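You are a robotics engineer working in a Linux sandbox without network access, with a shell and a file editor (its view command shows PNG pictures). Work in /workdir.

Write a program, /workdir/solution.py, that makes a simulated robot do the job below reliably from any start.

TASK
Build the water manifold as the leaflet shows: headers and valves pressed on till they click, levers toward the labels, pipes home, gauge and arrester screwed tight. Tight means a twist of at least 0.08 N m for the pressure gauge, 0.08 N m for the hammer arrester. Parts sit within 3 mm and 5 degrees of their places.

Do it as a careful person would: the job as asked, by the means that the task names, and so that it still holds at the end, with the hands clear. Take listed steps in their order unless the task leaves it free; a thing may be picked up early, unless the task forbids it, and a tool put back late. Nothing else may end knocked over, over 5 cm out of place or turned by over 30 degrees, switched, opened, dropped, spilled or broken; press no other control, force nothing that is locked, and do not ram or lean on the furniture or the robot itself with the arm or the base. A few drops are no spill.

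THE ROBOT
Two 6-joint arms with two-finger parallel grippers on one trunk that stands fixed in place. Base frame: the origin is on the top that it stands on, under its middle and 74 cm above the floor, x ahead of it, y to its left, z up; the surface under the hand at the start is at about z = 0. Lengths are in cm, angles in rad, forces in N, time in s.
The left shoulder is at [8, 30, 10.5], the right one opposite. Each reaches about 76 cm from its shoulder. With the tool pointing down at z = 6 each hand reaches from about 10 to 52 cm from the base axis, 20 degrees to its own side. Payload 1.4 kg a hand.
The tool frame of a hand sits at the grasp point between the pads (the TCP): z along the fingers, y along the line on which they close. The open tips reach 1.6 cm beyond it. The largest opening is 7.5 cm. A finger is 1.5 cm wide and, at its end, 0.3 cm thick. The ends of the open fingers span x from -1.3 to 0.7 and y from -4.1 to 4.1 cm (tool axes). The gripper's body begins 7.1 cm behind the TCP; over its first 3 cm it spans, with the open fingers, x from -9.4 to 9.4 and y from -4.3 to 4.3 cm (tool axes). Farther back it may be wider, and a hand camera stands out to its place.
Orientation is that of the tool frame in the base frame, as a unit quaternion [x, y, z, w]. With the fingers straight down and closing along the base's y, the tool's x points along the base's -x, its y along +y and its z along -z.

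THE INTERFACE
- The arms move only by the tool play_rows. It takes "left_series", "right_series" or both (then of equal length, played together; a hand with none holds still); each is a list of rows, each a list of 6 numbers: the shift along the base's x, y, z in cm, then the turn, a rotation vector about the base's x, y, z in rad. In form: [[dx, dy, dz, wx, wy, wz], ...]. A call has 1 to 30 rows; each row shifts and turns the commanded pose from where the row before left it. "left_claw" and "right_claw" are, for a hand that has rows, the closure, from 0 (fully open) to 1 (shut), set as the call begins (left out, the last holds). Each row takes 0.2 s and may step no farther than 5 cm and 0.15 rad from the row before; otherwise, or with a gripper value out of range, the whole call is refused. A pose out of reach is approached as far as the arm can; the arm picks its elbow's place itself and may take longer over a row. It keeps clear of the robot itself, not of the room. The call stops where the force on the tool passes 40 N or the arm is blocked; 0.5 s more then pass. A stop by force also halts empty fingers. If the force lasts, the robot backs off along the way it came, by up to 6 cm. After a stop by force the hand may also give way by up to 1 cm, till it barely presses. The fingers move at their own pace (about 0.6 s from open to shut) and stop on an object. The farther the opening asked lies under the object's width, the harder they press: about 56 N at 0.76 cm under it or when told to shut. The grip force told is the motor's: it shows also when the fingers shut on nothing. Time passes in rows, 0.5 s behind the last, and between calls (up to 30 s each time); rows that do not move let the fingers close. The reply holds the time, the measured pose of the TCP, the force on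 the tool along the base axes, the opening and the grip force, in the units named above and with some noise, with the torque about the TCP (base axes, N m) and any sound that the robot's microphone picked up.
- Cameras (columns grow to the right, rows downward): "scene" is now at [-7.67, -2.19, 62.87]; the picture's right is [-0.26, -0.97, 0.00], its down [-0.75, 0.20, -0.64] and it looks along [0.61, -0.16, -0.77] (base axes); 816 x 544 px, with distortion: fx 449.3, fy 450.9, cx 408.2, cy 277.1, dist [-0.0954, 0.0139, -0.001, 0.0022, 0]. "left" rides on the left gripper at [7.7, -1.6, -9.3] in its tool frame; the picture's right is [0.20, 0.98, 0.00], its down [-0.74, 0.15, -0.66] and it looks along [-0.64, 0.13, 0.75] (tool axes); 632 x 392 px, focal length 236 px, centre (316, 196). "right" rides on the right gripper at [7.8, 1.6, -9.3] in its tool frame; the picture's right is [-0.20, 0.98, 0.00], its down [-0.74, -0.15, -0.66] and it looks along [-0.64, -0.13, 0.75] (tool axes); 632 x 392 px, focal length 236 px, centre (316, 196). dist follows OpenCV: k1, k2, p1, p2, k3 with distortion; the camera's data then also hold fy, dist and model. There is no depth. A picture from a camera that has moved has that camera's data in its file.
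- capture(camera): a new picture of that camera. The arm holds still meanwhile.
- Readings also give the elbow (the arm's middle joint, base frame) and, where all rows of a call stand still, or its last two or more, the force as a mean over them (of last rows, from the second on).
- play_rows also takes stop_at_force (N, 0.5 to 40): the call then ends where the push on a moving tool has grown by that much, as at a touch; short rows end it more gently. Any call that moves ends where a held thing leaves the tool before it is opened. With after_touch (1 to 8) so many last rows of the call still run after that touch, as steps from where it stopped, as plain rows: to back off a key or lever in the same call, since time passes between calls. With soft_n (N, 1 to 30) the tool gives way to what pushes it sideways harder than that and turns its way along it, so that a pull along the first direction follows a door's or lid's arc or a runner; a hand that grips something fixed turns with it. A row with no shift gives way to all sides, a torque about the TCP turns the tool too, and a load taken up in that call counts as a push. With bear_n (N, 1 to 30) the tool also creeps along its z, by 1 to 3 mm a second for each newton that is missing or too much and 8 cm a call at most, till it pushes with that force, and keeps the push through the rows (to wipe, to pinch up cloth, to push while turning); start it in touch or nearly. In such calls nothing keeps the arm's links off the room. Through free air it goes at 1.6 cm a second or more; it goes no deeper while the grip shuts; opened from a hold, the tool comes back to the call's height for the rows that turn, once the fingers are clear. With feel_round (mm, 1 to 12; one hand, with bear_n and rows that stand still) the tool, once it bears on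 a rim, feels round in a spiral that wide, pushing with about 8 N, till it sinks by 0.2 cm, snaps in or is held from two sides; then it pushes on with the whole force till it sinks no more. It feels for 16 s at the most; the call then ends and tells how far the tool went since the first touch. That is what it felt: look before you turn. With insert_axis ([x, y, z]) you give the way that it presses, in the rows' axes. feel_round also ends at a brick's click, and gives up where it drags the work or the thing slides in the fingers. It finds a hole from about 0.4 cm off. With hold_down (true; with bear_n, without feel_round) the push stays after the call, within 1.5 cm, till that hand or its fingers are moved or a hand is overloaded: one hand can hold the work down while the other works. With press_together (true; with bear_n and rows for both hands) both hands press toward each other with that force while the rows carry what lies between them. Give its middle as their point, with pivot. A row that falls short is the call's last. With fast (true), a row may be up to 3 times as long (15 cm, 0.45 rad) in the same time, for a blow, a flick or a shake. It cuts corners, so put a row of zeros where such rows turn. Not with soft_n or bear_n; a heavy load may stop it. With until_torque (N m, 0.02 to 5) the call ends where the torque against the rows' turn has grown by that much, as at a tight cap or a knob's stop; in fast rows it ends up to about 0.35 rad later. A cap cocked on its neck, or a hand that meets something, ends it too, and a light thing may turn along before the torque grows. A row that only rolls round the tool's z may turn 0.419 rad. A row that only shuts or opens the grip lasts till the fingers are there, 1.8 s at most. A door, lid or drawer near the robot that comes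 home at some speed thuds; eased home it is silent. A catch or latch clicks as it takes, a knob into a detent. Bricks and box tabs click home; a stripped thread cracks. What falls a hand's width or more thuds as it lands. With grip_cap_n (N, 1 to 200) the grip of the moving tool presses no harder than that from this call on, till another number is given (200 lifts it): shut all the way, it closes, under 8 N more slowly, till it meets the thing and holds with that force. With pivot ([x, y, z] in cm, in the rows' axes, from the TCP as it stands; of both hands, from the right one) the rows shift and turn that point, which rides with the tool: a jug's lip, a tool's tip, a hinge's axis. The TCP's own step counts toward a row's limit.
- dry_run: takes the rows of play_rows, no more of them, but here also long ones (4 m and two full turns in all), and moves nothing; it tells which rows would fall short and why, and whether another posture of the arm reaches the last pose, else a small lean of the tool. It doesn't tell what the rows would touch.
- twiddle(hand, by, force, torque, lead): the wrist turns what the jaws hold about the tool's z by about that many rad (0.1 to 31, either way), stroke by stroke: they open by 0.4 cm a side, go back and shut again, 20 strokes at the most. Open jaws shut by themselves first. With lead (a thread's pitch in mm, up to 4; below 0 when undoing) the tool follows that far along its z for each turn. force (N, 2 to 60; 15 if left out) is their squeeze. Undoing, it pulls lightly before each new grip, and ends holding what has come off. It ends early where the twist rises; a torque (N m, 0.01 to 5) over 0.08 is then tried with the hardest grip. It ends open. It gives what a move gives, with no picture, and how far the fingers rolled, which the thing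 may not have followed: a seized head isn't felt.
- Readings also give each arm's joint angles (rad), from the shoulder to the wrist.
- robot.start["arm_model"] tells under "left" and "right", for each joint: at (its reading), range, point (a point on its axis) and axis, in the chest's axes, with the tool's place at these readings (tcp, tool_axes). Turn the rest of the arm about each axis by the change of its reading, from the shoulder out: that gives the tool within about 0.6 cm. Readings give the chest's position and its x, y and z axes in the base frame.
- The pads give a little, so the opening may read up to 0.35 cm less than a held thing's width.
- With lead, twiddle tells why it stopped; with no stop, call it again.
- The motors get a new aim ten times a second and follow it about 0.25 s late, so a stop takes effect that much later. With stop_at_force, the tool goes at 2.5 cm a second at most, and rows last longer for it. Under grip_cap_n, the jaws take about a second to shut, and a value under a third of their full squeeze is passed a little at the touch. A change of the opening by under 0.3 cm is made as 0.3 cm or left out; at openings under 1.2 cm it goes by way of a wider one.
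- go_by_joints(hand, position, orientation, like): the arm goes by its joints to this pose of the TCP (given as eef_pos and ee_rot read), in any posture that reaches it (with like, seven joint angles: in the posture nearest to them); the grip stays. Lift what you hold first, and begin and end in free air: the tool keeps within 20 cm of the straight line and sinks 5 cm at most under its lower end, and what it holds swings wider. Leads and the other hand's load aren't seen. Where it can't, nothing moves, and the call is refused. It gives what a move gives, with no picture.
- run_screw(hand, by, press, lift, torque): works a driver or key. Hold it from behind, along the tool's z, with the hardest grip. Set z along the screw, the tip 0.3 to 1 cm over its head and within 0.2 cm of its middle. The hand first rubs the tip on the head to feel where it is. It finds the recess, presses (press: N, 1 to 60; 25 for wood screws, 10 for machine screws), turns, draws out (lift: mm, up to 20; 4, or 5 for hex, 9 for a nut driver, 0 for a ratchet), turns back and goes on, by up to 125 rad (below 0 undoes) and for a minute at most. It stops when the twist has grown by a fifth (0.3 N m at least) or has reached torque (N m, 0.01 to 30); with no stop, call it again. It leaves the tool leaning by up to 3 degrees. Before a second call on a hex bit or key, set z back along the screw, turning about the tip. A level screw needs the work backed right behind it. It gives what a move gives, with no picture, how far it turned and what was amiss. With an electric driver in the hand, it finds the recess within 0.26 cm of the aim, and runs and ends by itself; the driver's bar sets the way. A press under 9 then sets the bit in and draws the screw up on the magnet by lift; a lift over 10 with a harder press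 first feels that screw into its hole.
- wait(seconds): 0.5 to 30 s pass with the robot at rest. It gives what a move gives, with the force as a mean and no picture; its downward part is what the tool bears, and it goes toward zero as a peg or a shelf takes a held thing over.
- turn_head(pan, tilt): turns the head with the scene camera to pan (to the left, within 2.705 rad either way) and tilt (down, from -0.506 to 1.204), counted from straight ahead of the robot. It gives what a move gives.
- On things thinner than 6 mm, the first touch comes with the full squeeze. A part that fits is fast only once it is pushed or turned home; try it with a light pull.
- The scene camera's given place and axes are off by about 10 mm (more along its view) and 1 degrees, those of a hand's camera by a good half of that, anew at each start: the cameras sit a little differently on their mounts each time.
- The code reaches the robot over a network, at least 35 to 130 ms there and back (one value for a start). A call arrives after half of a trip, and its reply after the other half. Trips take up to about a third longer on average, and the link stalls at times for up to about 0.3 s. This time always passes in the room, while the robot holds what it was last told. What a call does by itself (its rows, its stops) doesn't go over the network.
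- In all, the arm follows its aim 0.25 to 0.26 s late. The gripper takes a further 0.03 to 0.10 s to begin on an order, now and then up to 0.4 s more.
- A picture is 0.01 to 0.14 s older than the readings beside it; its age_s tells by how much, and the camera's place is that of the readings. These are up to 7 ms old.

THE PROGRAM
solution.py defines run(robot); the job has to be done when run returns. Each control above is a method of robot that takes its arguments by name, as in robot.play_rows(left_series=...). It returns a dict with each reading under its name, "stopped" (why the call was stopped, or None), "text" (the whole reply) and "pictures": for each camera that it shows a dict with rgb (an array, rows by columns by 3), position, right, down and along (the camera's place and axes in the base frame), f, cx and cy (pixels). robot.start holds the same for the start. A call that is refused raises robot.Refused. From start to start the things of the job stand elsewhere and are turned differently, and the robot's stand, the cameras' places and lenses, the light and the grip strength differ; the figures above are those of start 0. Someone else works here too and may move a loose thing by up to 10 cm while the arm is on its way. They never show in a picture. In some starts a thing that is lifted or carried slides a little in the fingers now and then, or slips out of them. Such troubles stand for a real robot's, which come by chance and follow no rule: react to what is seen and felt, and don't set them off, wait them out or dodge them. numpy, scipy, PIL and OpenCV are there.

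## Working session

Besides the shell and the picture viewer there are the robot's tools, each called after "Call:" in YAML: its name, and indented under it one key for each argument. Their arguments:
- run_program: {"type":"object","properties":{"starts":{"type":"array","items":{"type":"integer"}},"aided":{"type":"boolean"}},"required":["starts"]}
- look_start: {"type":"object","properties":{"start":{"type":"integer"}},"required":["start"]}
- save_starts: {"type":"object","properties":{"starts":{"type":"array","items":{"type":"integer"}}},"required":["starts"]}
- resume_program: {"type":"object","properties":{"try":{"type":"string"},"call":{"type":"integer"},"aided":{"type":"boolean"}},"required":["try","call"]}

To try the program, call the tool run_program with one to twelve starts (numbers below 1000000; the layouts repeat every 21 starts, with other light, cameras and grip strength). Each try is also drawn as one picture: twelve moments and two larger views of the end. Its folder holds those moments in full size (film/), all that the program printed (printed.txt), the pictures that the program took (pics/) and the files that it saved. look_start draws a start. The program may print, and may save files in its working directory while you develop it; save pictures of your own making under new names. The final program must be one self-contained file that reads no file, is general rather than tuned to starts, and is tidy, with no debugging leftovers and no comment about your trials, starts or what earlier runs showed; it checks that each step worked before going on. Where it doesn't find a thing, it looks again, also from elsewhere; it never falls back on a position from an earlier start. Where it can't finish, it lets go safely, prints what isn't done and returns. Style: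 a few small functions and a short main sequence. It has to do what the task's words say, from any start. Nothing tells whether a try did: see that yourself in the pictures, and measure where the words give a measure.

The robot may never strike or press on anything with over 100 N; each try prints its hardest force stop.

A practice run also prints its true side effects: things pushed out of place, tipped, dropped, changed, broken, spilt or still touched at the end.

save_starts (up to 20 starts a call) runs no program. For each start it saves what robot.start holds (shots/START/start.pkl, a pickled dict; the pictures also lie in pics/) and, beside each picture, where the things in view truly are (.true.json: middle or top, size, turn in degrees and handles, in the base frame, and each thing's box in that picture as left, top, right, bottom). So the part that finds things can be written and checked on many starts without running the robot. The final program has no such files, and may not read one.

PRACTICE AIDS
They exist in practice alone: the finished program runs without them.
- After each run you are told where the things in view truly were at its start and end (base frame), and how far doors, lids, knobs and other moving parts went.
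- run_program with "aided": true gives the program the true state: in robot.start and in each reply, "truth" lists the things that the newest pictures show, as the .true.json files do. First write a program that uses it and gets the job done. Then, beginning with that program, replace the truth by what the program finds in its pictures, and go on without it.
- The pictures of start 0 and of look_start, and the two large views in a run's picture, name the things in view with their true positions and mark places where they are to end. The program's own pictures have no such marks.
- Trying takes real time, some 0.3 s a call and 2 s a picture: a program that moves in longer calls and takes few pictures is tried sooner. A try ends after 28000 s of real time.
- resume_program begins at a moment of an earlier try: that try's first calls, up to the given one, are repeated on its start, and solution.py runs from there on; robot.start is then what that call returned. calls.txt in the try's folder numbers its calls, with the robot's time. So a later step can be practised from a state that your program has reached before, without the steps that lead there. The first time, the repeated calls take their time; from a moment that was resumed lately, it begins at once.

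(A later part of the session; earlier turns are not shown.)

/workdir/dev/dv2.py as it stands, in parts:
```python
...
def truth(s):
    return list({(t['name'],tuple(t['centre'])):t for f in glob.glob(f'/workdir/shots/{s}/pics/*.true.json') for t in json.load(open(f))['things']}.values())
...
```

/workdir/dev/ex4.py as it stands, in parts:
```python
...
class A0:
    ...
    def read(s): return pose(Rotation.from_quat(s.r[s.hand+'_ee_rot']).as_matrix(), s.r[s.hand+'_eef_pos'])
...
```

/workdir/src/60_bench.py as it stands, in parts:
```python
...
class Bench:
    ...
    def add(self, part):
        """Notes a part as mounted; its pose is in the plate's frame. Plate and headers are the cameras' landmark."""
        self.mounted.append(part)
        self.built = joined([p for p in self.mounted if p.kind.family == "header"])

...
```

```bash
cd /workdir; cat src/60_bench.py src/70_plan.py
```

```text
# ---------------------------------------------------------------- the bench

KINDS = (COLD, HOT, GAUGE, ARRESTER, BLUE_VALVE, RED_VALVE, BLUE_PIPE, RED_PIPE, WHITE_PIPE)
TABLE = Body([(WOOD, box((0, 58), (-65, 45), (-3, 0)))])


class Bench:
    """The robot, and what is known of the things before it."""

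    def __init__(self, robot):
        self.robot, self.arms = robot, [Arm(robot, hand) for hand in SIDE]
        self.plate, self.built = None, PLATE.body
        self.mounted, self.loose, self.looked_from = [], [], []

    def fixed(self):
        return [(body, self.plate) for body in (*FIXTURES, PLATE.body)] + [(p.kind.body, self.plate @ p.T) for p in self.mounted]

    def add(self, part):
        """Notes a part as mounted; its pose is in the plate's frame. Plate and headers are the cameras' landmark."""
        self.mounted.append(part)
        self.built = joined([p for p in self.mounted if p.kind.family == "header"])

    def lacks(self, kind):
        return sum(p.kind is kind for p in self.mounted) < sum(seat.kind is kind for seat in SEATS)

    def before_landmark(self):
        return [(p.kind.body, self.plate @ p.T) for p in self.mounted if p.kind.family != "header"] + [
            (p.kind.body, p.T) for p in self.loose]

    def things(self, without=None):
        return self.fixed() + [(part.kind.body, part.T) for part in self.loose if part is not without]

    def obstacles(self, arm, without=None):
        """All that an arm may run into."""
        other = self.arms[arm is self.arms[0]]
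        return self.things(without) + other.shape(other.q) + TRUNK

    def ground(self, pts):
        """The height of the table, board or plate under points."""
        x, y, _ = abs(apply(inv(self.plate), pts)).T
        return np.select([(x < 10) & (y < 18), (x < 17.5) & (y < 44)], [PLATE_TOP, BOARD_TOP], 0.0)

    def on_table(self, pts):
        x, y, _ = apply(inv(self.plate), pts).T
        return (x > -36) & (x < 36) & (abs(y) < 58)


def joined(parts):
    return Body(PLATE.body.solids + [(colour, apply(p.T, pts)) for p in parts for colour, pts in p.kind.body.solids])


def head_picture(bench):
    return View(bench.robot.capture(camera="scene")["pictures"]["scene"])


def find_plate(bench):
    """Finds the mounting plate, turning the head if need be. It lies level, which the picture is put right by."""
    for pan in (None, 0.0, -0.6, 0.6):
        if pan is not None:
            bench.robot.turn_head(pan=pan, tilt=0.9)
        view = head_picture(bench).balance([(TABLE, HERE)])
        arms = [piece for arm in bench.arms for piece in arm.shape(arm.q)]
        for part in find(view, [PLATE], arms, lambda p: 0 * p[:, 0] + PLATE_TOP - 0.4, lambda p: TABLE.gap(p) < 4, count=3)[:1]:
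            seen = fit(view, PLATE.body, part.T, arms, (2, 2, 2, 0.03, 0.03, 0.1))
            if seen.match > 0.6:
                eye = view.T[:3, 3]
                T = turn(np.cross(seen.T[:3, 2], EZ), eye) @ seen.T
                bench.plate = frame(np.r_[T[:2, 3], PLATE_TOP], EZ, T[:3, 0])
                return
    raise Setback("the mounting plate can't be found")


def head_view(bench):
    """A picture from the head, placed by the plate in it, and the arms that are in the way."""
    arms = [piece for arm in bench.arms for piece in arm.shape(arm.q)]
    view = head_picture(bench).balance(bench.fixed() + arms)
    seen = track(view, bench.built, bench.plate, arms + bench.before_landmark(), (1.5, 1.5, 1.5, 0.03, 0.03, 0.03))
    if seen.match > 0.45:
        view.T = bench.plate @ inv(seen.T) @ view.T
    return view, arms


def hand_view(bench, arm):
    """A picture from a hand, placed by the arm's pose, and the fingers and load that are in the way."""
    view = arm.capture()
    view.T = arm.pose @ arm.mount
    hand = [(finger_body(round(arm.width, 2)), arm.pose)] + arm.shape(arm.q, 4)[1:]
    return view.balance(bench.things() + hand), hand


def update(bench, view, hidden, region, lost=None):
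    """Brings the list of loose parts up to date with a picture, within a region. Pipes are looked for in their rack
    and where they were last seen, unless their kind is the lost one."""
    blockers = bench.fixed() + hidden
    racked = [Part(kind, bench.plate @ shift(hole)) for kind in KINDS if kind.family == "pipe" for hole in RACK_HOLES]
    hints = [part for part in bench.loose + racked if in_sight(view, part, blockers) > 0.3]
    kinds = [kind for kind in KINDS if bench.lacks(kind) and (kind.family != "pipe" or kind is lost)]
    found = find(view, kinds, blockers, bench.ground, bench.on_table, hints)
    found = [part for part in found if region(apply(part.T, core_points(part.kind)[0])).any()]
    for part in found:
        part.T = grounded(bench, view, part)
    bench.loose = found + [part for part in bench.loose if not any(overlap(part, new) for new in found)
                           and not (region(part.place[None])[0] and in_sight(view, part, blockers) > 0.7)]
    return found


def grounded(bench, view, part):
    """A part's pose, moved along the line of sight until it touches what it rests on."""
    corners, ray = apply(part.T, part.kind.body.verts), unit(part.place - view.T[:3, 3])
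    height = (corners[:, 2] - bench.ground(corners + 0.15 * (part.place - corners))).min()
    return shift(ray * height / max(-ray[2], 0.5)) @ part.T if abs(height) < 0.7 else part.T


def in_sight(view, part, blockers):
    """The share of a part that a picture should show."""
    pts = apply(part.T, core_points(part.kind)[0])
    uv = view.project(pts)
    return np.mean(view.inside(uv) & (view.cast(blockers, uv)[0] > apply(inv(view.T), pts)[:, 2] - 0.5))


# ---------------------------------------------------------------- getting about

def room(arm, q, obstacles, enough):
    return clearance(arm.shape(q, 3), obstacles, enough)


def raised(arm, q, height):
    """A posture like q with the hand higher up; it draws back and leans out where it has to."""
    T = arm.pose_at(q)
    inward = unit(np.r_[6, -30 * SIDE[arm.hand], T[2, 3]] - T[:3, 3])
    postures = arm.posture_for(np.array([shift(height * EZ + back * inward) @ T for back in range(0, 30, 2)]))
    postures = postures[postures[:, 2] > FORE_BEND + 0.4]
    return np.clip(postures[0], Q_LOW + 0.05, Q_HIGH - 0.05) if len(postures) else q


def shortfall(arm, route, obstacles, limit):
    """By how much a route comes closer to things than it should; near its ends it may come closer."""
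    steps = [np.linspace(a, b, 2 + int(abs(b - a).max() / 0.06))[1:] for a, b in zip(route, route[1:])]
    postures, worst = np.vstack(steps), 0.0
    ends = [(q, room(arm, q, obstacles, 2.5)) for q in (route[0], route[-1])]
    for q in postures[np.argsort(abs(np.arange(len(postures)) - len(postures) / 2))]:
        need = min(2.5, *(gap - 0.4 + 7 * abs(q - end).max() for end, gap in ends))
        worst = max(worst, need - room(arm, q, obstacles, need))
        if worst >= limit:
            break
    return worst


def travel(bench, arm, goal):
    """Takes an arm to a posture along the lowest route that is clear."""
    start, obstacles, best, least = arm.q, bench.obstacles(arm), None, 1.5
    for a, b in ((0, 0), (4, 4), (0, 7), (7, 0), (8, 8), (13, 5), (5, 13), (13, 13), (19, 19), (26, 26)):
        route = [start, raised(arm, start, a) if a else start, raised(arm, goal, b) if b else goal, goal]
        short = shortfall(arm, route, obstacles, least)
        if short < least:
            best, least = route, short
        if least < 0.01:
            break
    if best is None:
        raise Setback("no clear way for the %s arm" % arm.hand)
    arm.follow(best[1:])
    if abs(arm.q - goal).max() > 0.06:
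        arm.relax()
        arm.follow([goal])


def park(bench, arm):
    if abs(arm.q - PARKED[arm.hand]).max() > 0.1:
        travel(bench, arm, PARKED[arm.hand])


def viewpoints(arm, target, distance):
    """Postures in which a hand points at a target, with how far from upright its camera then looks at it."""
    leans = [np.zeros(3)] + [tilt * DEG * rot(k * 45 * DEG * EZ)[0] for tilt in (20, 40, 55) for k in range(8)]
    poses = np.array([pose(rot(lean) @ rot(k * 30 * DEG * EZ) @ DOWN, target) @ shift((1, 0, -distance))
                      for lean in leans for k in range(12)])
    postures, eyes = arm.posture_for(poses), (poses @ arm.mount)[:, :3, 3] - target
    ok = leeway(postures) > 0.1
    return postures[ok], np.arccos(eyes[ok, 2] / norm(eyes[ok], axis=1))


def learn_mount(bench, arm):
    """Finds how the hand's camera really sits, from the open fingers in its picture."""
    view, fingers = arm.capture(), Body(finger_body(round(arm.width, 2)).solids[:6])
    view.balance([(body, inv(arm.pose) @ T) for body, T in bench.fixed()] + [(fingers, HERE)])
    palm = [(Body(finger_body(round(arm.width, 2)).solids[6:]), HERE)]
    fits = [fit(view, fingers, HERE, palm, (1, 1, 1, 0.005, 0.005, 0.005), (16, 10, 6, 4, 3, 2, 2), start=shift(p))
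            for p in ((0, 0, 0), (0.6, 0, -0.6), (-0.6, 0, 0.6), (0, 0, -1))]
    best = max(fits, key=lambda f: f.match)
    arm.finger_mount = arm.mount = inv(best.T) @ arm.mount
    return best.match


def learn_arm(bench, arm, count=7):
    """Looks at the plate from several postures to learn where the hand really is."""
    targets = apply(bench.plate, [(-3, y - 5 * SIDE[arm.hand], 0) for y in (-5, 5)])
    postures = np.vstack([q[slant < 60 * DEG] for q, slant in (viewpoints(arm, p, 16) for p in targets)])
    postures = postures[(leeway(postures) > 0.2) & (abs(postures[:, 5]) < 1.6)]
    obstacles, sightings, tried = bench.obstacles(arm), [], []
    while len(sightings) < count:
        if len(tried) > 2 * count or not len(postures):
            raise Setback("the %s hand's camera can't make out the plate" % arm.hand)
        novelty = np.min([norm((postures - q) * (2, 2, 2, 1, 1, 0.5), axis=1) for q in tried], 0) if tried else 0
        k = np.argmax(novelty - 0.15 * norm(postures - arm.q, axis=1))
        goal, postures = postures[k], np.delete(postures, k, 0)
        if room(arm, goal, obstacles, 4.5) < 4.5:
            continue
        tried.append(goal)
        travel(bench, arm, goal)
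        view, hand = hand_view(bench, arm)
        others = hand + bench.before_landmark()
        rough = track(view, bench.built, bench.plate, others, (3, 3, 3, 0.1, 0.1, 0.1), 50 if len(sightings) < 3 else 20)
        seen = fit(view, bench.built, rough.T, others, (3, 3, 3, 0.1, 0.1, 0.1), pivot=bench.plate[:3, 3])
        if seen.match > 0.55 and seen.count > 100:
            doubt = np.linalg.inv(seen.info + 1e-3 * np.eye(6)) + np.diag([0.12] * 3 + [0.006] * 3) ** 2
            sightings.append(SimpleNamespace(q=arm.q, plate=bench.plate, seen=inv(view.T) @ seen.T,
                                             weight=np.linalg.inv(np.linalg.cholesky(doubt))))
            calibrate(arm, sightings)


# ---------------------------------------------------------------- choosing grips

LIFT = 4.0
SPINS = np.array([turn(k * 30 * DEG * EZ) for k in range(12)])


def handles(kind):
    """Where a kind may be gripped: middle, bearing of the closing line in degrees, width, cost, and whether it
    can be fitted by that grip."""
    if kind.family == "header":
        outlets, middle = (4, -8.6) if kind is COLD else (2, -3.2)
        return [((0, y, 1.6), 0, 2.8, 0.15 * abs(y - middle), abs(y - middle) < 3.5)
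                for y in np.arange(0, 1 - PITCH * outlets, -PITCH / 2)] + [
            ((0, y, 4.6), 90, 1.56, 0.5 + 0.15 * abs(y - middle), False) for y in -PITCH * np.arange(outlets)]
    return {"gauge": [((0, 0, 3.5), 90, 5.0, 0, True), ((0, 0, 0.65), 90, 1.95, 0.6, False)],
            "arrester": [((0, 0, z), 90, 2.48, cost, z > 4) for z, cost in ((3.2, 0.4), (4.8, 0), (6.6, 0.1))],
            "pipe": [((0, 0, z), 90, 1.6, cost, z > 5) for z, cost in ((4, 0.2), (5.6, 0), (7.4, 0.1))],
            "valve": [((0, 0, 5.4), 90, 2.32, 0, True),
                      *(((-0.53, 0.01 * -bearing, z), bearing, 3.42, 0, False) for z in (3.6, 4.9) for bearing in (-10, 10)),
                      *(((0, 0, 5.4), bearing, 2.32, 0.5, False) for bearing in (60, 120)),
                      *(((0, 0, 1.4), bearing, 2.32, 0.8, False) for bearing in (0, 45, 90, 135))]}[kind.family]


@lru_cache(None)
def grips(kind):
    """All the ways to hold a kind: the tool's pose in the part's frame, the handle's middle and width, a cost."""
    found = []
    for (middle, bearing, width, cost, fits), flip, lean, depth in product(
            handles(kind), (1, -1), range(-180, 180, 10), (-0.4, 0.3, 0.8)):
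        y = flip * rot(bearing * DEG * EZ)[:, 0]
        z = rot(lean * DEG * y) @ -EZ
        T = frame(middle - depth * z, z, np.cross(y, z))
        fits = fits and abs(lean) <= 45
        if clearance([(hand_body(round(width + 0.5, 1)), T)], [(kind.body, HERE)], 0.1) >= 0.1:
            found.append(SimpleNamespace(T=T, middle=middle, width=width, fits=fits, cost=cost + 0.4 * (depth + 0.4)))
    return found


def same_poses(part):
    """The poses that a part can't be told apart in."""
    flips = [HERE, turn(np.pi * EX, part.kind.body.mid)] if part.kind.family == "pipe" else [HERE]
    return [part.T @ flip @ spin for flip in flips for spin in (SPINS if part.kind.round else [HERE])]


def resting_places(bench, part, count=10):
    """Poses, with their costs, in which a part may be put down for a new grip: on free and level spots."""
    spots = apply(bench.plate, [(x, y, 0) for x in (-13.7, -7, 0, 7) for y in range(-42, 43, 6)])
    spots[:, 2] = bench.ground(spots)
    things = bench.things(part)[2:]
    free = np.min([body.gap(apply(inv(T), spots + EZ), 10) for body, T in things], 0)
    cost = 0.15 * np.maximum(8 - free, 0) + 0.01 * norm(spots - part.place, axis=1)
    cost += 0.02 * norm(spots - apply(bench.plate, (-12, -4, 0)), axis=1) + 99 * (free < 3)
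    rests = [(R, 0 if R is UPRIGHT else 0.5) for R in part.kind.rests if R is not ON_END]
    return [(shift(spots[k]) @ spin @ shift(-apply(R, part.kind.body.mid) * (1, 1, 0) - apply(R, part.kind.body.verts)[:, 2].min() * EZ) @ R,
             cost[k] + extra) for k in np.argsort(cost)[:count] for R, extra in rests for spin in SPINS]


def grip_costs(arm, kind, T, floor, least_leeway):
    """What each grip costs an arm on a part at T, going only by its reach and by a level floor."""
    tools = T @ grip_arrays(kind)[0]
    tilt, slope = np.arccos(np.clip(-tools[:, 2, 2], -1, 1)), abs(tools[:, 2, 1])
    ok = (tilt < 62 * DEG) & (slope < 0.6) & ((tools[:, 2] @ HAND_CORNERS).min(1) > floor - 0.05)
    spare = np.minimum(leeway(arm.posture_for(tools[ok])), leeway(arm.posture_for(shift(LIFT * EZ) @ tools[ok])) + 0.03)
    cost = np.full(len(tools), np.inf, np.float32)
    cost[ok] = np.where(spare > least_leeway, 5 * np.maximum(0.25 - spare, 0), np.inf)
    return cost + grip_arrays(kind)[1] / 2 + 0.6 * (tilt / (45 * DEG)) ** 2 + 3 * slope ** 2


@lru_cache(None)
def grip_arrays(kind):
    return np.array([g.T for g in grips(kind)]), np.array([g.cost for g in grips(kind)])


HAND_CORNERS = np.c_[hand_body(3.5).verts, np.ones(len(hand_body(3.5).verts))][ConvexHull(hand_body(3.5).verts).vertices].T


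def opening(bench, arm, part, T, grip):
    """How wide the fingers may be on their way down to a grip on a part at T, and the room that this leaves."""
    obstacles, best = bench.things(part), (None, 0.2)
    for width in (round(min(OPEN, grip.width + extra), 1) for extra in (2.0, 1.0)):
        hands = [(hand_body(width), shift(height * EZ) @ T @ grip.T) for height in (0, LIFT / 2, LIFT)]
        if clearance(hands[:1], obstacles[:2], 0.05) < 0.05 or clearance(hands, [(part.kind.body, T)], 0.15) < 0.15:
            continue
        gap = clearance(hands + arm.shape(arm.posture_for(T @ grip.T))[-2:], obstacles[2:], 1.0)
        gap = min(gap, (width - grip.width) / 2)
        if gap > best[1]:
            best = width, gap
        if gap >= 0.5:
            break
    return best


def elbow_room(arm, T):
    """How far a hand at T keeps from the robot's trunk and from its own upper arm."""
    return clearance([(hand_body(OPEN), T)], TRUNK + arm.shape(arm.posture_for(T))[-3:-2], 3.5)


def rests_well(bench, part, T):
    """Whether a part put down at T would be on one level and clear of everything."""
    corners = apply(T, part.kind.body.verts)
    around = np.vstack([corners + 0.8 * way for way in (EX, -EX, EY, -EY)])
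    return np.ptp(bench.ground(around)) == 0 and clearance([(part.kind.body, T)], bench.things(part)[2:], 1.5) >= 1.5


def plan(bench, part, seat):
    """The first move of the best way to get a part to its seat, by as many as three grips; None if there is none."""
    kind, ways = part.kind, grips(part.kind)
    starts, ends = same_poses(part), same_poses(Part(kind, bench.plate @ seat.T))[:len(SPINS)]
    places = [(T, 0) for T in starts] + resting_places(bench, part) + [(T, 0) for T in ends]
    number = np.arange(len(places))
    is_start, is_end = number < len(starts), number >= len(places) - len(ends)
    floors = np.where(is_end, PLATE_TOP, [apply(T, kind.body.verts)[:, 2].min() for T, _ in places])
    cost = np.array([np.concatenate([grip_costs(arm, kind, T, floor, 0.07 if ours else 0.15) for arm in bench.arms]) + extra / 2
                     for (T, extra), floor, ours in zip(places, floors, is_start | is_end)], np.float32)
    cost[np.ix_(is_end, [not grip.fits for grip in ways] * 2)] = np.inf
    checked = {}
    for _ in range(600):
        moves = cheapest_moves(cost, is_start, is_end)
        if not moves:
            return None
        unchecked = [(p, g) for a, g, b in moves for p in (a, b) if (p, g) not in checked]
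        if not unchecked:
            a, g, b = moves[0]
            return SimpleNamespace(arm=bench.arms[g // len(ways)], grip=ways[g % len(ways)], start=places[a][0], goal=places[b][0],
                                   width=checked[a, g], release=checked[b, g], final=is_end[b], cost=cost[a, g], steps=len(moves))
        for p, g in unchecked:
            if not (is_start[p] or is_end[p] or rests_well(bench, part, places[p][0])):
                cost[p] = np.inf
                break
            checked[p, g], gap = opening(bench, bench.arms[g // len(ways)], part, places[p][0], ways[g % len(ways)])
            cramp = 3.5 - elbow_room(bench.arms[g // len(ways)], places[p][0] @ ways[g % len(ways)].T)
            cost[p, g] += 0.8 * (1 - gap) + 0.3 * cramp ** 2 if checked[p, g] and cramp < 3.5 else np.inf
    return None


def cheapest_moves(cost, is_start, is_end):
    """The cheapest chain of (place, grip, next place) from a start to an end; cost has a row for each place."""
    onward, tables = np.where(is_end, 0, np.inf).astype(np.float32), []
    for _ in range(3):
        by_grip = (cost[np.isfinite(onward)] + onward[np.isfinite(onward), None]).min(0)
        tables.append((onward, by_grip))
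        from_place = (cost + by_grip).min(1) + 2
        onward = np.where(is_end, 0, np.where(is_start, np.inf, from_place)).astype(np.float32)
    place, moves = np.argmin(np.where(is_start, from_place, np.inf)), []
    while np.isfinite(from_place[is_start].min()) and not is_end[place]:
        onward, by_grip = tables.pop()
        grip = np.argmin(cost[place] + by_grip)
        moves.append((place, grip, np.argmin(cost[:, grip] + onward)))
        place = moves[-1][2]
    return moves
```

```bash
cd /workdir; cat src/80_steps.py src/90_main.py dev/hooks.py dev/ed.py dev/dv2.py
```

```text
# ---------------------------------------------------------------- looking for parts

def anywhere(pts):
    return np.ones(len(pts), bool)


def take_turn(bench, arm):
    park(bench, bench.arms[arm is bench.arms[0]])


def survey(bench, lost=None):
    for arm in bench.arms:
        park(bench, arm)
    update(bench, *head_view(bench), anywhere, lost)


def inspect(bench, spot, lost=None, distance=12):
    """Looks at a spot from close by, from a side that hasn't been tried lately."""
    arm = bench.arms[int(spot[1] < -3)]
    take_turn(bench, arm)
    if arm.width < OPEN - 0.3:
        arm.set_width(OPEN)
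    postures, slant = viewpoints(arm, spot, distance)
    cost = slant + 0.2 * norm(postures - arm.q, axis=1)
    for q in bench.looked_from[-4:]:
        cost += np.maximum(0.8 - norm(postures - q, axis=1), 0)
    obstacles = bench.obstacles(arm)
    goal = next((q for q in postures[np.argsort(cost)] if room(arm, q, obstacles, 2.5) >= 2.5), None)
    if goal is None:
        raise Setback("no place to look from")
    bench.looked_from.append(goal)
    travel(bench, arm, goal)
    for part in update(bench, *hand_view(bench, arm), lambda pts: norm((pts - spot)[:, :2], axis=1) < 14, lost):
        part.seen_close = norm((part.place - spot)[:2]) < 8 and part.match > 0.45


# ---------------------------------------------------------------- handling parts

NUT_GRIPS = {GAUGE: (4.1, OPEN, 20), ARRESTER: (3.8, 4.8, 45)}  # the tool's height, the opening and the squeeze
SLIPS = np.array([shift((x, 0, z)) @ turn(a * DEG * EY) for x, z, a in product(
    np.arange(-1.2, 1.3, 0.2), np.arange(-1.2, 1.7, 0.2), range(-21, 22, 3))])


def pick(bench, part, move):
    arm, grip, body = move.arm, move.grip, part.kind.body
    take_turn(bench, arm)
    arm.set_width(move.width)
    travel(bench, arm, arm.posture_for(shift(LIFT * EZ) @ move.start @ grip.T))
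    view, hand = hand_view(bench, arm)
    seen = track(view, body, move.start, bench.things(part) + hand, (0.5, 0.5, 0.05, 0.03, 0.03, 0.1))
    moved = step_between(move.start @ shift(grip.middle), seen.T @ shift(grip.middle))
    if seen.match < 0.45 or norm(moved[:3]) > 1.2 or norm(moved[3:]) > 0.25:
        part.seen_close = False
        raise Setback("the %s isn't where it was" % part.kind.name)
    part.T, part.seen_close = seen.T, False
    arm.follow([arm.posture_for(shift(height * EZ) @ part.T @ grip.T) for height in (LIFT * 0.7, LIFT * 0.35, 0.3)], 0.6)
    arm.settle(part.T @ grip.T, False, 1.2, 4)
    arm.set_width(0)
    if abs(arm.width - grip.width + 0.1) > 0.5:
        let_go(bench, arm, move.width)
        raise Setback("the fingers missed the %s" % part.kind.name)
    off = step_between(HERE, inv(arm.pose) @ part.T @ grip.T)
    bench.loose.remove(part)
    arm.hold(Part(part.kind, shift(off[:3] * (1, 0, 1)) @ turn(off[4] * EY) @ inv(grip.T)))
    arm.slide(shift(LIFT * EZ) @ arm.pose)


def look_at_load(bench, arm, view, hand):
    """Sees how the part sits in the fingers now; it may have slid and turned between the pads."""
    held, camera, fingers = arm.held, view.T, [(hand[0][0], HERE)]
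    view.T = arm.mount
    fits = [fit(view, held.kind.body, T, fingers, (0.15, 0.03, 0.15, 0.015, 0.025, 0.03), pivot=np.zeros(3))
            for T in [held.T] + likeliest(view, held.kind.body, held.T, fingers, SLIPS)]
    seen = max(fits, key=lambda f: f.match + 0.08 * (f is fits[0]))
    LOG("   load", [round(float(f.match), 2) for f in fits], seen.count, err(held.T, seen.T))
    view.T = camera
    if arm.width < 0.8 or seen.match < 0.25:
        raise Setback("the %s has slipped" % held.kind.name)
    held.T = seen.T


def let_go(bench, arm, width):
    arm.hold(None)
    arm.play([arm.q])
    arm.set_width(width)
    above = np.clip(arm.posture_for(shift(LIFT * EZ) @ arm.pose), Q_LOW, Q_HIGH)
    arm.follow([arm.posture_for(shift(k * LIFT * EZ) @ arm.pose) for k in (0.3, 0.6)] + [above], 0.6)


def put_down(bench, arm, move):
    travel(bench, arm, arm.posture_for(shift(LIFT * EZ) @ move.goal @ move.grip.T))
    look_at_load(bench, arm, *hand_view(bench, arm))
    tool = move.goal @ inv(arm.held.T)
    arm.slide(shift(0.8 * EZ) @ tool)
    arm.settle(shift(-0.2 * EZ) @ tool, False, 1.2, 5, 1.0)
    bench.loose.append(Part(arm.held.kind, move.goal, seen_close=True))
    let_go(bench, arm, move.release)


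def seat_as_seen(bench, arm, seat):
    """The tool's pose that would seat the held part, going by one picture of both."""
    view, hand = hand_view(bench, arm)
    look_at_load(bench, arm, view, hand)
    hand[1] = arm.shape(arm.q)[1]
    seen = track(view, bench.built, bench.plate, hand + bench.before_landmark(), (0.3, 0.3, 0.3, 0.01, 0.01, 0.01), 12)
    if seen.match < 0.4:
        raise Setback("the plate can't be made out")
    return seen.T @ inv(bench.plate) @ seat @ inv(arm.held.T)


def misfit(arm, tool):
    """How far the held part is from where it would be with the tool at a pose."""
    return step_between(tool @ arm.held.T, arm.pose @ arm.held.T)


def line_up(bench, arm, seat):
    """Brings the held part to just above its seat; returns the tool's pose for the seated part."""
    gate = shift((ENTRY[arm.held.kind.family] + 0.5) * EZ)
    for _ in range(5):
        tool = seat_as_seen(bench, arm, seat)
        off = misfit(arm, gate @ tool)
        LOG("  lineup", off[:3], off[3:] / DEG, "sag", arm.sag / DEG)
        if norm(off[:2]) < 0.1 and abs(off[2]) < 0.3 and norm(off[3:]) < 1.5 * DEG:
            break
        arm.settle(gate @ tool, True, 1.3, 5)
    return tool


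def press_home(bench, arm, tool):
    arm.heard = []
    for push in (5, 10, 15, 20, 25, 30, 34):
        arm.settle(arm.pose if push > 5 else tool, False, 1.0, 2, push)
        LOG("  press", push, misfit(arm, tool)[:3], misfit(arm, tool)[3:] / DEG, arm.reply[arm.hand + "_force"], arm.width)
        if arm.heard:
            break
    arm.play([arm.q])
    LOG("  unloaded", misfit(arm, tool)[:3], misfit(arm, tool)[3:] / DEG, arm.reply[arm.hand + "_force"], arm.width)
    if not arm.heard:
        hand_view(bench, arm)
        raise Setback("no click")


def stroke(bench, arm, T, lean):
    """The postures of the longest clockwise turn that an arm can make about a nut, gripping it at T."""
    postures = arm.posture_for(np.array([T @ turn(-a * EZ) @ pose(DOWN) @ turn(lean * EY) for a in np.arange(180) * 0.07]))
    ends = np.r_[-1, np.nonzero(leeway(postures) < 0.05)[0], len(postures)]
    k = np.diff(ends).argmax()
    return postures[ends[k] + 1:ends[k + 1]]


def screw_tight(bench, seat, squeeze=None):
    """Turns a nut down stroke by stroke. The grip is just hard enough to slip once the nut is well tight."""
    height, width, force = NUT_GRIPS[seat.kind]
    T = bench.plate @ seat.T @ shift(height * EZ)
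    options = [(stroke(bench, arm, T, lean * DEG), arm, abs(lean)) for arm in bench.arms for lean in (0, 8, -8)]
    postures, arm, _ = max(options, key=lambda option: len(option[0]) - 2 * option[2])
    LOG("stroke", arm.hand, len(postures), _)
    take_turn(bench, arm)
    arm.set_width(width)
    above = [arm.posture_for(shift(rise * EZ) @ arm.pose_at(postures[0])) for rise in (7, 5, 3, 1.5)]
    travel(bench, arm, np.clip(above[0], Q_LOW + 0.03, Q_HIGH - 0.03))
    arm.follow([*np.clip(above, Q_LOW + 0.03, Q_HIGH - 0.03), postures[0]], 0.6)
    twists, tight = [], 0
    while len(twists) < 70:
        arm.set_width(0, grip_cap_n=force)
        n = len(twists)
        for segment in np.array_split(postures[1:], 1 + len(postures) // 11):
            arm.follow(segment, 0.8, 3.0)
            twists.append(arm.reply[arm.hand + "_torque"][2])
            tight = tight + 1 if twists[-1] > np.median(twists) + 0.17 else 0
            if tight == 2:
                break
        t = [t for t in arm.reply["truth"] if t["name"] == seat.kind.name][0]
        LOG("  turn", force, arm.width, arm.reply[arm.hand + "_finger_force"], twists[n:], t["yaw"], t["centre"], "off", arm.pose[:3, 3] - T[:3, 3])
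        if tight == 2:
            force, tight = force * 1.6, 0
            if force > 100:
                break
        arm.play([arm.q])
        arm.set_width(width, grip_cap_n=200)
        arm.follow(postures[:1 + np.argmin(norm(postures - arm.q, axis=1))][::-1], 1.3)
    arm.set_width(width, grip_cap_n=200)
    arm.follow([np.clip(arm.posture_for(shift(rise * EZ) @ arm.pose), Q_LOW + 0.03, Q_HIGH - 0.03) for rise in (1.5, 3, 5, 7)], 0.6)


def fit_on(bench, arm, move, seat):
    travel(bench, arm, arm.posture_for(shift(LIFT * EZ) @ move.goal @ move.grip.T))
    tool = line_up(bench, arm, move.goal)
    entry = ENTRY[seat.kind.family]
    for height in (entry - 0.6, 0):
        arm.settle(shift(height * EZ) @ tool, False, 1.2, 5, 1.0)
        LOG("  down", height, misfit(arm, tool)[:3], misfit(arm, tool)[3:] / DEG, arm.reply[arm.hand + "_force"])
    seat_as_seen(bench, arm, move.goal)
    if seat.kind not in NUT_GRIPS:
        press_home(bench, arm, tool)
    bench.add(seat)
    let_go(bench, arm, move.release)
    if seat.kind in NUT_GRIPS:
        screw_tight(bench, seat)
    hand_view(bench, arm)


# ---------------------------------------------------------------- the job

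def advance(bench, seat):
    """Does the next thing toward filling a seat."""
    for part in sorted((p for p in bench.loose if p.kind is seat.kind), key=lambda p: (not p.seen_close, -p.T[2, 2] ** 2)):
        if not part.seen_close:
            return inspect(bench, part.place)
        move = plan(bench, part, seat)
        if move:
            pick(bench, part, move)
            return fit_on(bench, move.arm, move, seat) if move.final else put_down(bench, move.arm, move)
    raise Setback("no %s can be gripped" % seat.kind.name)


def prepare(robot):
    bench = Bench(robot)
    find_plate(bench)
    update(bench, *head_view(bench), anywhere)
    for arm in bench.arms:
        learn_mount(bench, arm)
    survey(bench)
    for arm in bench.arms:
        take_turn(bench, arm)
        learn_arm(bench, arm)
    return bench


def run(robot):
    bench = prepare(robot)
    for seat in SEATS[:4]:
        for _ in range(10):
            if seat in bench.mounted:
                break
            try:
                advance(bench, seat)
            except Setback as trouble:
                print(trouble)
                LOG("SETBACK", trouble)
                if any(arm.held for arm in bench.arms) or "gripped" in str(trouble):
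                    return
        else:
            return
# ---- dev hooks
import pickle as _pk, time as _tm, os as _os, traceback as _tb
np.set_printoptions(precision=2, suppress=True, linewidth=200)
_log = open('log.txt', 'w'); _S = SimpleNamespace(t=0, n=0, pic=0, truth=None, bench=None, views=[], calls=0)
def LOG(*a):
    print('%6.1f c%d p%d' % (_S.t, _S.calls, _S.pic), *[('%.2f' % x if isinstance(x, (float, np.floating)) else x) for x in a], file=_log, flush=True)
def err(A, B):
    e = step_between(A, B); return '[%s|%s]' % (' '.join('%.2f' % x for x in e[:3]), ' '.join('%.1f' % x for x in e[3:] / DEG))
class Spy:
    def __init__(s, r): s.r = r; s.start = r.start; s.Refused = r.Refused
    def __getattr__(s, name):
        f = getattr(s.r, name)
        def g(**kw):
            out = f(**kw); _S.t = out.get('time', _S.t); _S.calls += 1
            if name == 'capture': _S.pic += 1; _S.truth = out.get('truth')
            extra = [l for l in out['text'].split('\n') if l and not l.startswith(('left_', 'right_', 'chest', 'head', 'time', 'left joints', 'right joints', 'truth'))]
            if extra and name != 'capture': LOG('   say', name, ' / '.join(extra)[:300])
            return out
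        return g
def wrap(name, after, owner=None):
    f = getattr(owner, name) if owner else globals()[name]
    def g(*a, **k):
        t0 = _tm.process_time(); out = f(*a, **k); after(out, _tm.process_time() - t0, *a, **k); return out
    if owner: setattr(owner, name, g)
    else: globals()[name] = g
def keep(tag, view, **kw):
    d = dict(tag=tag, rgb=np.uint8(view.rgb), focal=view.focal, centre=view.centre, T=view.T, truth=_S.truth, t=_S.t, **kw); b = _S.bench
    if b: d.update(plate=b.plate, mounted=[(p.kind.name, p.T) for p in b.mounted], loose=[(p.kind.name, p.T) for p in b.loose], arms=[dict(q=a.q, pose=a.pose, width=a.width, base=a.base, bias=a.bias, mount=a.mount, held=a.held and (a.held.kind.name, a.held.T)) for a in b.arms])
    _pk.dump(d, open('view%03d.pkl' % _S.pic, 'wb'))
wrap('__init__', lambda o, dt, s, r: setattr(_S, 'bench', s), Bench)
wrap('hand_view', lambda o, dt, b, arm: keep(arm.hand, o[0]))
wrap('head_view', lambda o, dt, b: keep('scene', o[0]))
wrap('track', lambda o, dt, v, body, T, *a, **k: LOG('   track', len(body.solids), 'm', o.match, 'n', o.count, err(T, o.T), 'cpu', dt))
wrap('learn_mount', lambda o, dt, b, arm: LOG('mount', arm.hand, o, err(arm.told_mount, arm.mount)))
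wrap('calibrate', lambda o, dt, arm, s: LOG('calib', arm.hand, len(s), arm.bias / DEG, err(HERE, arm.base), err(arm.finger_mount, arm.mount), 'cpu', dt))
wrap('travel', lambda o, dt, b, arm, q: LOG(' travel', arm.hand, arm.pose[:3, 3], 'miss', err(arm.pose_at(q), arm.pose), 'cpu', dt))
def _wt(arm):
    if not arm.held: return 0.0
    q = arm.q; a0 = inverse(arm.hand, arm.aim_for(q)) - arm.sag - q
    return float((inverse(arm.hand, arm.aim) - q)[:4] * STIFFNESS[:4] / BAND[:4] ** 2 / STIFFNESS[:4] @ a0[:4] / (a0[:4] / BAND[:4] ** 2 @ a0[:4]) * arm.held.kind.weight)
wrap('settle', lambda o, dt, arm, T, *a, **k: LOG(' settle', arm.hand, 'miss', err(T, arm.pose), 'F', arm.reply[arm.hand + '_force'], 'tare', arm.tare), Arm)
wrap('update', lambda o, dt, *a, **k: LOG('update', 'cpu', dt, '; '.join('%s %s %.2f' % (p.kind.name[:9], p.place.round(1), p.match) for p in o)))
def _desc(m):
    if not m: return 'NONE'
    T = m.start @ m.grip.T; G = m.goal @ m.grip.T
    return '%s steps %d h%s w%.1f/%.1f tilt %.0f->%.0f to %s up%.0f cost %.1f' % (m.arm.hand, m.steps, np.round(m.grip.middle, 1), m.width, m.release, angle(T[:3, 2], -EZ) / DEG, angle(G[:3, 2], -EZ) / DEG, m.goal[:3, 3].round(0), m.goal[2, 2], m.cost)
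wrap('plan', lambda o, dt, b, part, seat, *a: LOG('PLAN', part.kind.name, part.place, _desc(o), 'cpu', dt))
wrap('set_width', lambda o, dt, arm, w, **k: LOG(' width', w, '->', arm.width, 'grip', arm.reply[arm.hand + '_finger_force']), Arm)
def _true_of(kind, near):
    W = _S.bench.plate @ inv(shift((36.3, -10, PLATE_TOP)))
    c = [(norm(apply(W, t['centre']) - near), apply(W, t['centre']), t) for t in _S.truth or [] if t['name'] == kind.name]
    return min(c, key=lambda x: x[0]) if c else None
def _held(o, dt, b, arm, *a):
    p = apply(arm.pose @ arm.held.T, arm.held.kind.body.mid); t = _true_of(arm.held.kind, p)
    if t: LOG('   held est-true', p - t[1], 'true', t[2]['centre'], 'yaw', t[2]['yaw'], 'tilt', t[2]['tilt'])
wrap('look_at_load', _held)
def _left(o, dt, b, arm, move, seat):
    p = apply(b.plate @ seat.T, seat.kind.body.mid); t = _true_of(seat.kind, p)
    if t: LOG('DONE', seat.kind.name, 'true-seat', t[1] - p, 'true', t[2]['centre'], 'yaw', t[2]['yaw'], 'tilt', t[2]['tilt'], t[2]['foot_top_z'])
wrap('fit_on', _left)
def _ck(o, dt, b, *a):
    if any(x.held for x in b.arms): return
    _pk.dump(dict(plate=b.plate, mounted=[SEATS.index(p) for p in b.mounted], loose=[(p.kind.name, p.T, p.match, p.seen_close) for p in b.loose], pic=_S.pic, calls=_S.calls,
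        arms=[{k: v for k, v in vars(x).items() if k not in ('robot', 'reply')} for x in b.arms], rest={k: v for k, v in vars(b).items() if k not in ('robot', 'arms', 'plate', 'built', 'mounted', 'loose')}), open('ck%d.pkl' % _S.calls, 'wb')); LOG('CK', _S.calls)
wrap('advance', _ck)
_prepare = prepare
def prepare(robot):
    if robot.start['time'] < 1:
        b = _prepare(robot); _ck(0, 0, b); return b
    c = [d for f in open('/workdir/dev/resume.txt').read().split() for d in [_pk.load(open('/workdir/runs/' + f, 'rb'))]]
    d = min(c, key=lambda d: sum(norm(a['told'][:3, 3] - robot.start[a['hand'] + '_eef_pos']) for a in d['arms']))
    b = _S.bench = Bench.__new__(Bench); vars(b).update(d['rest']); b.robot, b.plate, b.mounted, b.arms, b.built = robot, d['plate'], [], [], PLATE.body
    _S.calls, _S.pic = d['calls'], d['pic']
    for k in d['mounted']: b.add(SEATS[k])
    b.loose = [Part([k for k in KINDS if k.name == n][0], *r) for n, *r in d['loose']]
    for a in d['arms']: x = Arm.__new__(Arm); x.tare = 1.0; vars(x).update(a); x.robot = robot; x.note(robot.start); b.arms.append(x)
    return b
_run = run
def run(robot):
    try: _run(Spy(robot))
    except Exception: LOG(_tb.format_exc()); print(_tb.format_exc()[-600:])
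    LOG('cpu total', _tm.process_time())
def sub(f,a,b,n=1):
    s=open(f).read(); assert a in s,(f,a); open(f,'w').write(s.replace(a,b) if n==0 else s.replace(a,b,n))
def between(f,a,b,new):
    s=open(f).read(); i=s.index(a); j=s.index(b,i) if b else len(s); open(f,'w').write(s[:i]+new+s[j:])
import os
os.environ['OPENBLAS_NUM_THREADS']='1'
import sys,glob,json,pickle,time
from PIL import Image
for _f in sorted(glob.glob('/workdir/src/*.py')): exec(compile(open(_f).read(),_f,'exec'))
np.set_printoptions(precision=3, suppress=True, linewidth=170)
def rundir(n,s='*'): return sorted(glob.glob(f'/workdir/runs/{n:03d}_start{s}'))[0]
def save(n,a): Image.fromarray(np.uint8(a)).save(f'/workdir/v/{n}.png')
def truth(s):
    return list({(t['name'],tuple(t['centre'])):t for f in glob.glob(f'/workdir/shots/{s}/pics/*.true.json') for t in json.load(open(f))['things']}.values())
def draw(v, items, zoom=600, pad=15, flip=True, whole=False):
    Ss = [v.outline(b, T, o, 1.5) for b, T, o in items]; uv = np.vstack([S.uv for S in Ss]+[np.zeros((0,2))])
    if whole or not len(uv): lo,hi=np.zeros(2,int),v.size
    else: lo = np.maximum(uv.min(0) - pad, 0).astype(int); hi = np.minimum(uv.max(0) + pad, v.size).astype(int)
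    if zoom > 20: zoom = zoom / (hi - lo).max()
    im = cv2.resize(np.uint8(v.rgb[lo[1]:hi[1], lo[0]:hi[0]]), None, fx=zoom, fy=zoom, interpolation=cv2.INTER_CUBIC)
    for p in (uv - lo + .5) * zoom - .5: cv2.circle(im, (int(round(p[0])), int(round(p[1]))), 0 if zoom<1.9 else 1, (0, 255, 0), -1)
    return np.ascontiguousarray(im[::-1, ::-1]) if flip and v.size[0]<700 else im
def tile(ims, name, cols=3):
    h = max(i.shape[0] for i in ims); w = max(i.shape[1] for i in ims)
    W = np.zeros((h * ((len(ims) + cols - 1) // cols), w * cols, 3), np.uint8)
    for k, i in enumerate(ims): W[k // cols * h:k // cols * h + i.shape[0], k % cols * w:k % cols * w + i.shape[1]] = i
    save(name, W)
def ortho(v,x0,x1,y0,y1,z,s=20):
    X,Y=np.meshgrid(np.arange(x1,x0,-1/s),np.arange(y1,y0,-1/s),indexing='ij')
    uv=v.project(np.stack([X,Y,X*0+z],-1)).astype(np.float32)
    return np.uint8(np.clip(cv2.remap(v.rgb,uv[...,0],uv[...,1],cv2.INTER_CUBIC),0,255))
P0=shift((36.3,-10,PLATE_TOP))
def kind_of(name): return [k for k in KINDS if k.name==name][0]
def load_view(f):
    d=pickle.load(open(f,'rb')); v=View.__new__(View); v.rgb=np.float32(d['rgb']); v.focal=d['focal']; v.centre=d['centre']; v.T=d['T']; v.size=np.array(v.rgb.shape[1::-1])
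    b=Bench.__new__(Bench); b.plate=d['plate']; b.mounted=[Part(kind_of(n),T) for n,T in d['mounted']]; b.loose=[Part(kind_of(n),T) for n,T in d['loose']]; b.arms=[]
    b.built=PLATE.body
    b.built=joined([p for p in b.mounted if p.kind.family=="header"])
    for h,a in zip(SIDE,d['arms']):
        A=Arm.__new__(Arm); A.hand=h; A.told=forward(h,a['q']); A.width=a['width']; A.base=a['base']; A.bias=a['bias']; A.mount=a['mount']; A.held=a['held'] and Part(kind_of(a['held'][0]),a['held'][1]); b.arms.append(A)
    if d['tag']=='scene': hid=[p for A in b.arms for p in A.shape(A.q)]; A=None
    else: A=b.arms[d['tag']=='right']; hid=[(finger_body(round(A.width,2)),A.pose)]+A.shape(A.q,4)[1:]
    v.balance(b.things()+hid)
    return SimpleNamespace(v=v,b=b,hid=hid,arm=A,d=d,W=b.plate@inv(P0))
def est_truth(p,W):
    """centre, yaw, tilt of a found part in the truth's terms"""
    T=inv(W)@p.T; return apply(T,p.kind.body.mid), np.degrees(np.arccos(T[2,2]))
PAL=np.uint8([(230,200,0),(220,110,50),(255,0,0),(0,60,255),(110,85,60),(150,150,150),(255,255,255),(0,0,0),(250,240,200),(60,90,60)])
```

```bash
cd /workdir; cat dev/p1.py; cat dev/fake.py | head -50; python3 - <<'E'
exec(open('dev/dv2.py').read())
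for t in truth(1): print(t if 'valve' in t['name'] else (t['name'],t['centre']))
for s in range(21):
    c={}
    for k in (s,s+21):
        for t in truth(k):
            c.setdefault(t['name'],set()).add(tuple(np.round(t['centre'][:2]).astype(int)))
    print(s,{k:len(v) for k,v in c.items() if 'valve' in k or 'arr' in k or 'gauge' in k})
E
```

```text
exec(open('/workdir/dev/dv2.py').read())
def desc(m,part):
    if not m: return 'NONE'
    T=m.start@m.grip.T; G=m.goal@m.grip.T
    return '%s steps %d h%s w%.1f/%.1f tilt %.0f->%.0f to %s up%.0f cost %.1f'%(m.arm.hand,m.steps,np.round(m.grip.middle,1),m.width,m.release,angle(T[:3,2],-EZ)/DEG,angle(G[:3,2],-EZ)/DEG,m.goal[:3,3].round(0),m.goal[2,2],m.cost)
if __name__=='__main__':
  for k in KINDS[:5]+KINDS[6:7]: t0=time.time(); print(k.name,len(grips(k)),round(time.time()-t0,1),end='; ')
  for s in sys.argv[1:]:
    X=load_view(rundir(9,s)+'/view032.pkl'); b=X.b
    for a in b.arms: a.told=forward(a.hand,PARKED[a.hand])
    b.loose=[]
    for n in (5,14,16,17,27,28,29,30,31,32):
        Y=load_view(rundir(9,s)+'/view%03d.pkl'%n); c=None if n==5 else apply(Y.arm.pose,(-1,0,12))
        update(b,Y.v,Y.hid,(lambda p:np.ones(len(p),bool)) if n==5 else (lambda p:norm(p[:,:2]-c[:2],axis=1)<12))
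    print('\nstart',s)
    for seat in SEATS:
        c=[p for p in b.loose if p.kind is seat.kind]
        if not c: print(' no',seat.kind.name); b.add(seat); continue
        part=c[0]
        for i in range(4):
            t0=time.time(); m=plan(b,part,seat); print(' ',seat.kind.name[:12],part.place.round(0),desc(m,part),'cpu %.1f'%(time.time()-t0))
            if not m or m.final: break
            part.T=m.goal
        b.loose.remove(part); b.add(seat)
"""offline smoke test: ideal robot, start pictures only"""
import pickle,sys,os
os.makedirs('/tmp/fk',exist_ok=True); os.chdir('/tmp/fk'); exec(open('/workdir/solution.py').read())
class Fake:
    class Refused(Exception): pass
    def __init__(s,n):
        s.start=pickle.load(open(f'/workdir/shots/{n}/start.pkl','rb')); s.r=dict(s.start,stopped=None,text='')
        s.T={h:pose(Rotation.from_quat(s.r[h+'_ee_rot']).as_matrix(),s.r[h+'_eef_pos']) for h in SIDE}; s.M={h:inv(s.T[h])@View(s.start['pictures'][h]).T for h in SIDE}
    def out(s):
        for h in SIDE: s.r[h+'_eef_pos']=s.T[h][:3,3]; s.r[h+'_ee_rot']=Rotation.from_matrix(s.T[h][:3,:3]).as_quat()
        return dict(s.r)
    def go_by_joints(s,hand,position,orientation): s.T[hand]=pose(Rotation.from_quat(orientation).as_matrix(),position); return s.out()
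    def play_rows(s,**k):
        for h in SIDE:
            for r in k.get(h+'_series',[]): s.T[h]=pose(rot(r[3:])@s.T[h][:3,:3],s.T[h][:3,3]+r[:3]); s.r['time']+=.2
        s.r['time']+=.5; return s.out()
    def turn_head(s,**k): return s.out()
    def capture(s,camera):
        p=dict(s.start['pictures'][camera])
        if camera!='scene': C=s.T[camera]@s.M[camera]; p.update(position=C[:3,3],right=C[:3,0],down=C[:3,1],along=C[:3,2])
        return dict(pictures={camera:p},text='')
run(Fake(int(sys.argv[1])))
('blue plastic pipe', [40.8, -35.0, 5.4])
('blue plastic pipe', [40.8, -41.0, 5.4])
('blue plastic pipe', [40.8, -47.0, 5.4])
('white plastic pipe', [47.8, -35.0, 5.4])
('red plastic pipe', [47.8, -41.0, 5.4])
('red plastic pipe', [47.8, -47.0, 5.4])
('cold water header', [36.1, 13.5, 3.7])
('pressure gauge', [23.2, 28.1, 3.2])
{'name': 'blue lever valve', 'centre': [14.5, -53.8, 1.1], 'size': [2.4, 3.4, 6.8], 'yaw': -149.0, 'tilt': 90, 'foot_top_z': [-0.5, 2.6]}
{'name': 'blue lever valve', 'centre': [14.4, -19.5, 1.1], 'size': [2.4, 3.4, 6.8], 'yaw': -106.0, 'tilt': 90, 'foot_top_z': [-0.5, 2.6]}
{'name': 'blue lever valve', 'centre': [24.8, -50.6, 2.0], 'size': [2.4, 3.4, 6.8], 'yaw': 62.0, 'tilt': 90, 'foot_top_z': [0.4, 3.5]}
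{'name': 'blue lever valve', 'centre': [47.4, -30.9, 2.0], 'size': [2.4, 3.4, 6.8], 'yaw': -87.0, 'tilt': 90, 'foot_top_z': [0.4, 3.5]}
('hot water header', [36.1, 20.5, 3.7])
('hammer arrester', [47.3, 31.3, 2.2])
{'name': 'red lever valve', 'centre': [33.8, -42.4, 2.0], 'size': [2.4, 3.4, 6.8], 'yaw': 133.0, 'tilt': 90, 'foot_top_z': [0.4, 3.5]}
{'name': 'red lever valve', 'centre': [47.1, -57.5, 1.3], 'size': [2.4, 3.4, 6.8], 'yaw': -42.0, 'tilt': 90, 'foot_top_z': [-0.3, 2.9]}
0 {'pressure gauge': 1, 'blue lever valve': 4, 'hammer arrester': 1, 'red lever valve': 2}
1 {'pressure gauge': 1, 'blue lever valve': 4, 'hammer arrester': 1, 'red lever valve': 2}
2 {'pressure gauge': 1, 'blue lever valve': 4, 'hammer arrester': 1, 'red lever valve': 2}
3 {'pressure gauge': 1, 'blue lever valve': 4, 'hammer arrester': 1, 'red lever valve': 2}
4 {'pressure gauge': 1, 'blue lever valve': 4, 'hammer arrester': 1, 'red lever valve': 2}
5 {'pressure gauge': 1, 'blue lever valve': 4, 'hammer arrester': 1, 'red lever valve': 2}
6 {'pressure gauge': 1, 'blue lever valve': 4, 'hammer arrester': 1, 'red lever valve': 2}
7 {'pressure gauge': 1, 'blue lever valve': 4, 'hammer arrester': 1, 'red lever valve': 2}
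8 {'pressure gauge': 1, 'blue lever valve': 4, 'hammer arrester': 1, 'red lever valve': 2}
9 {'pressure gauge': 1, 'blue lever valve': 4, 'hammer arrester': 1, 'red lever valve': 2}
10 {'pressure gauge': 1, 'blue lever valve': 4, 'hammer arrester': 1, 'red lever valve': 2}
11 {'pressure gauge': 1, 'blue lever valve': 4, 'hammer arrester': 1, 'red lever valve': 2}
12 {'pressure gauge': 1, 'blue lever valve': 4, 'hammer arrester': 1, 'red lever valve': 2}
13 {'pressure gauge': 1, 'blue lever valve': 4, 'hammer arrester': 1, 'red lever valve': 2}
14 {'pressure gauge': 1, 'blue lever valve': 4, 'hammer arrester': 1, 'red lever valve': 2}
15 {'pressure gauge': 1, 'blue lever valve': 4, 'hammer arrester': 1, 'red lever valve': 2}
16 {'pressure gauge': 1, 'blue lever valve': 4, 'hammer arrester': 1, 'red lever valve': 2}
17 {'pressure gauge': 1, 'blue lever valve': 4, 'hammer arrester': 1, 'red lever valve': 2}
18 {'pressure gauge': 1, 'blue lever valve': 4, 'hammer arrester': 1, 'red lever valve': 2}
19 {'pressure gauge': 1, 'blue lever valve': 4, 'hammer arrester': 1, 'red lever valve': 2}
20 {'pressure gauge': 1, 'blue lever valve': 4, 'hammer arrester': 1, 'red lever valve': 2}
```

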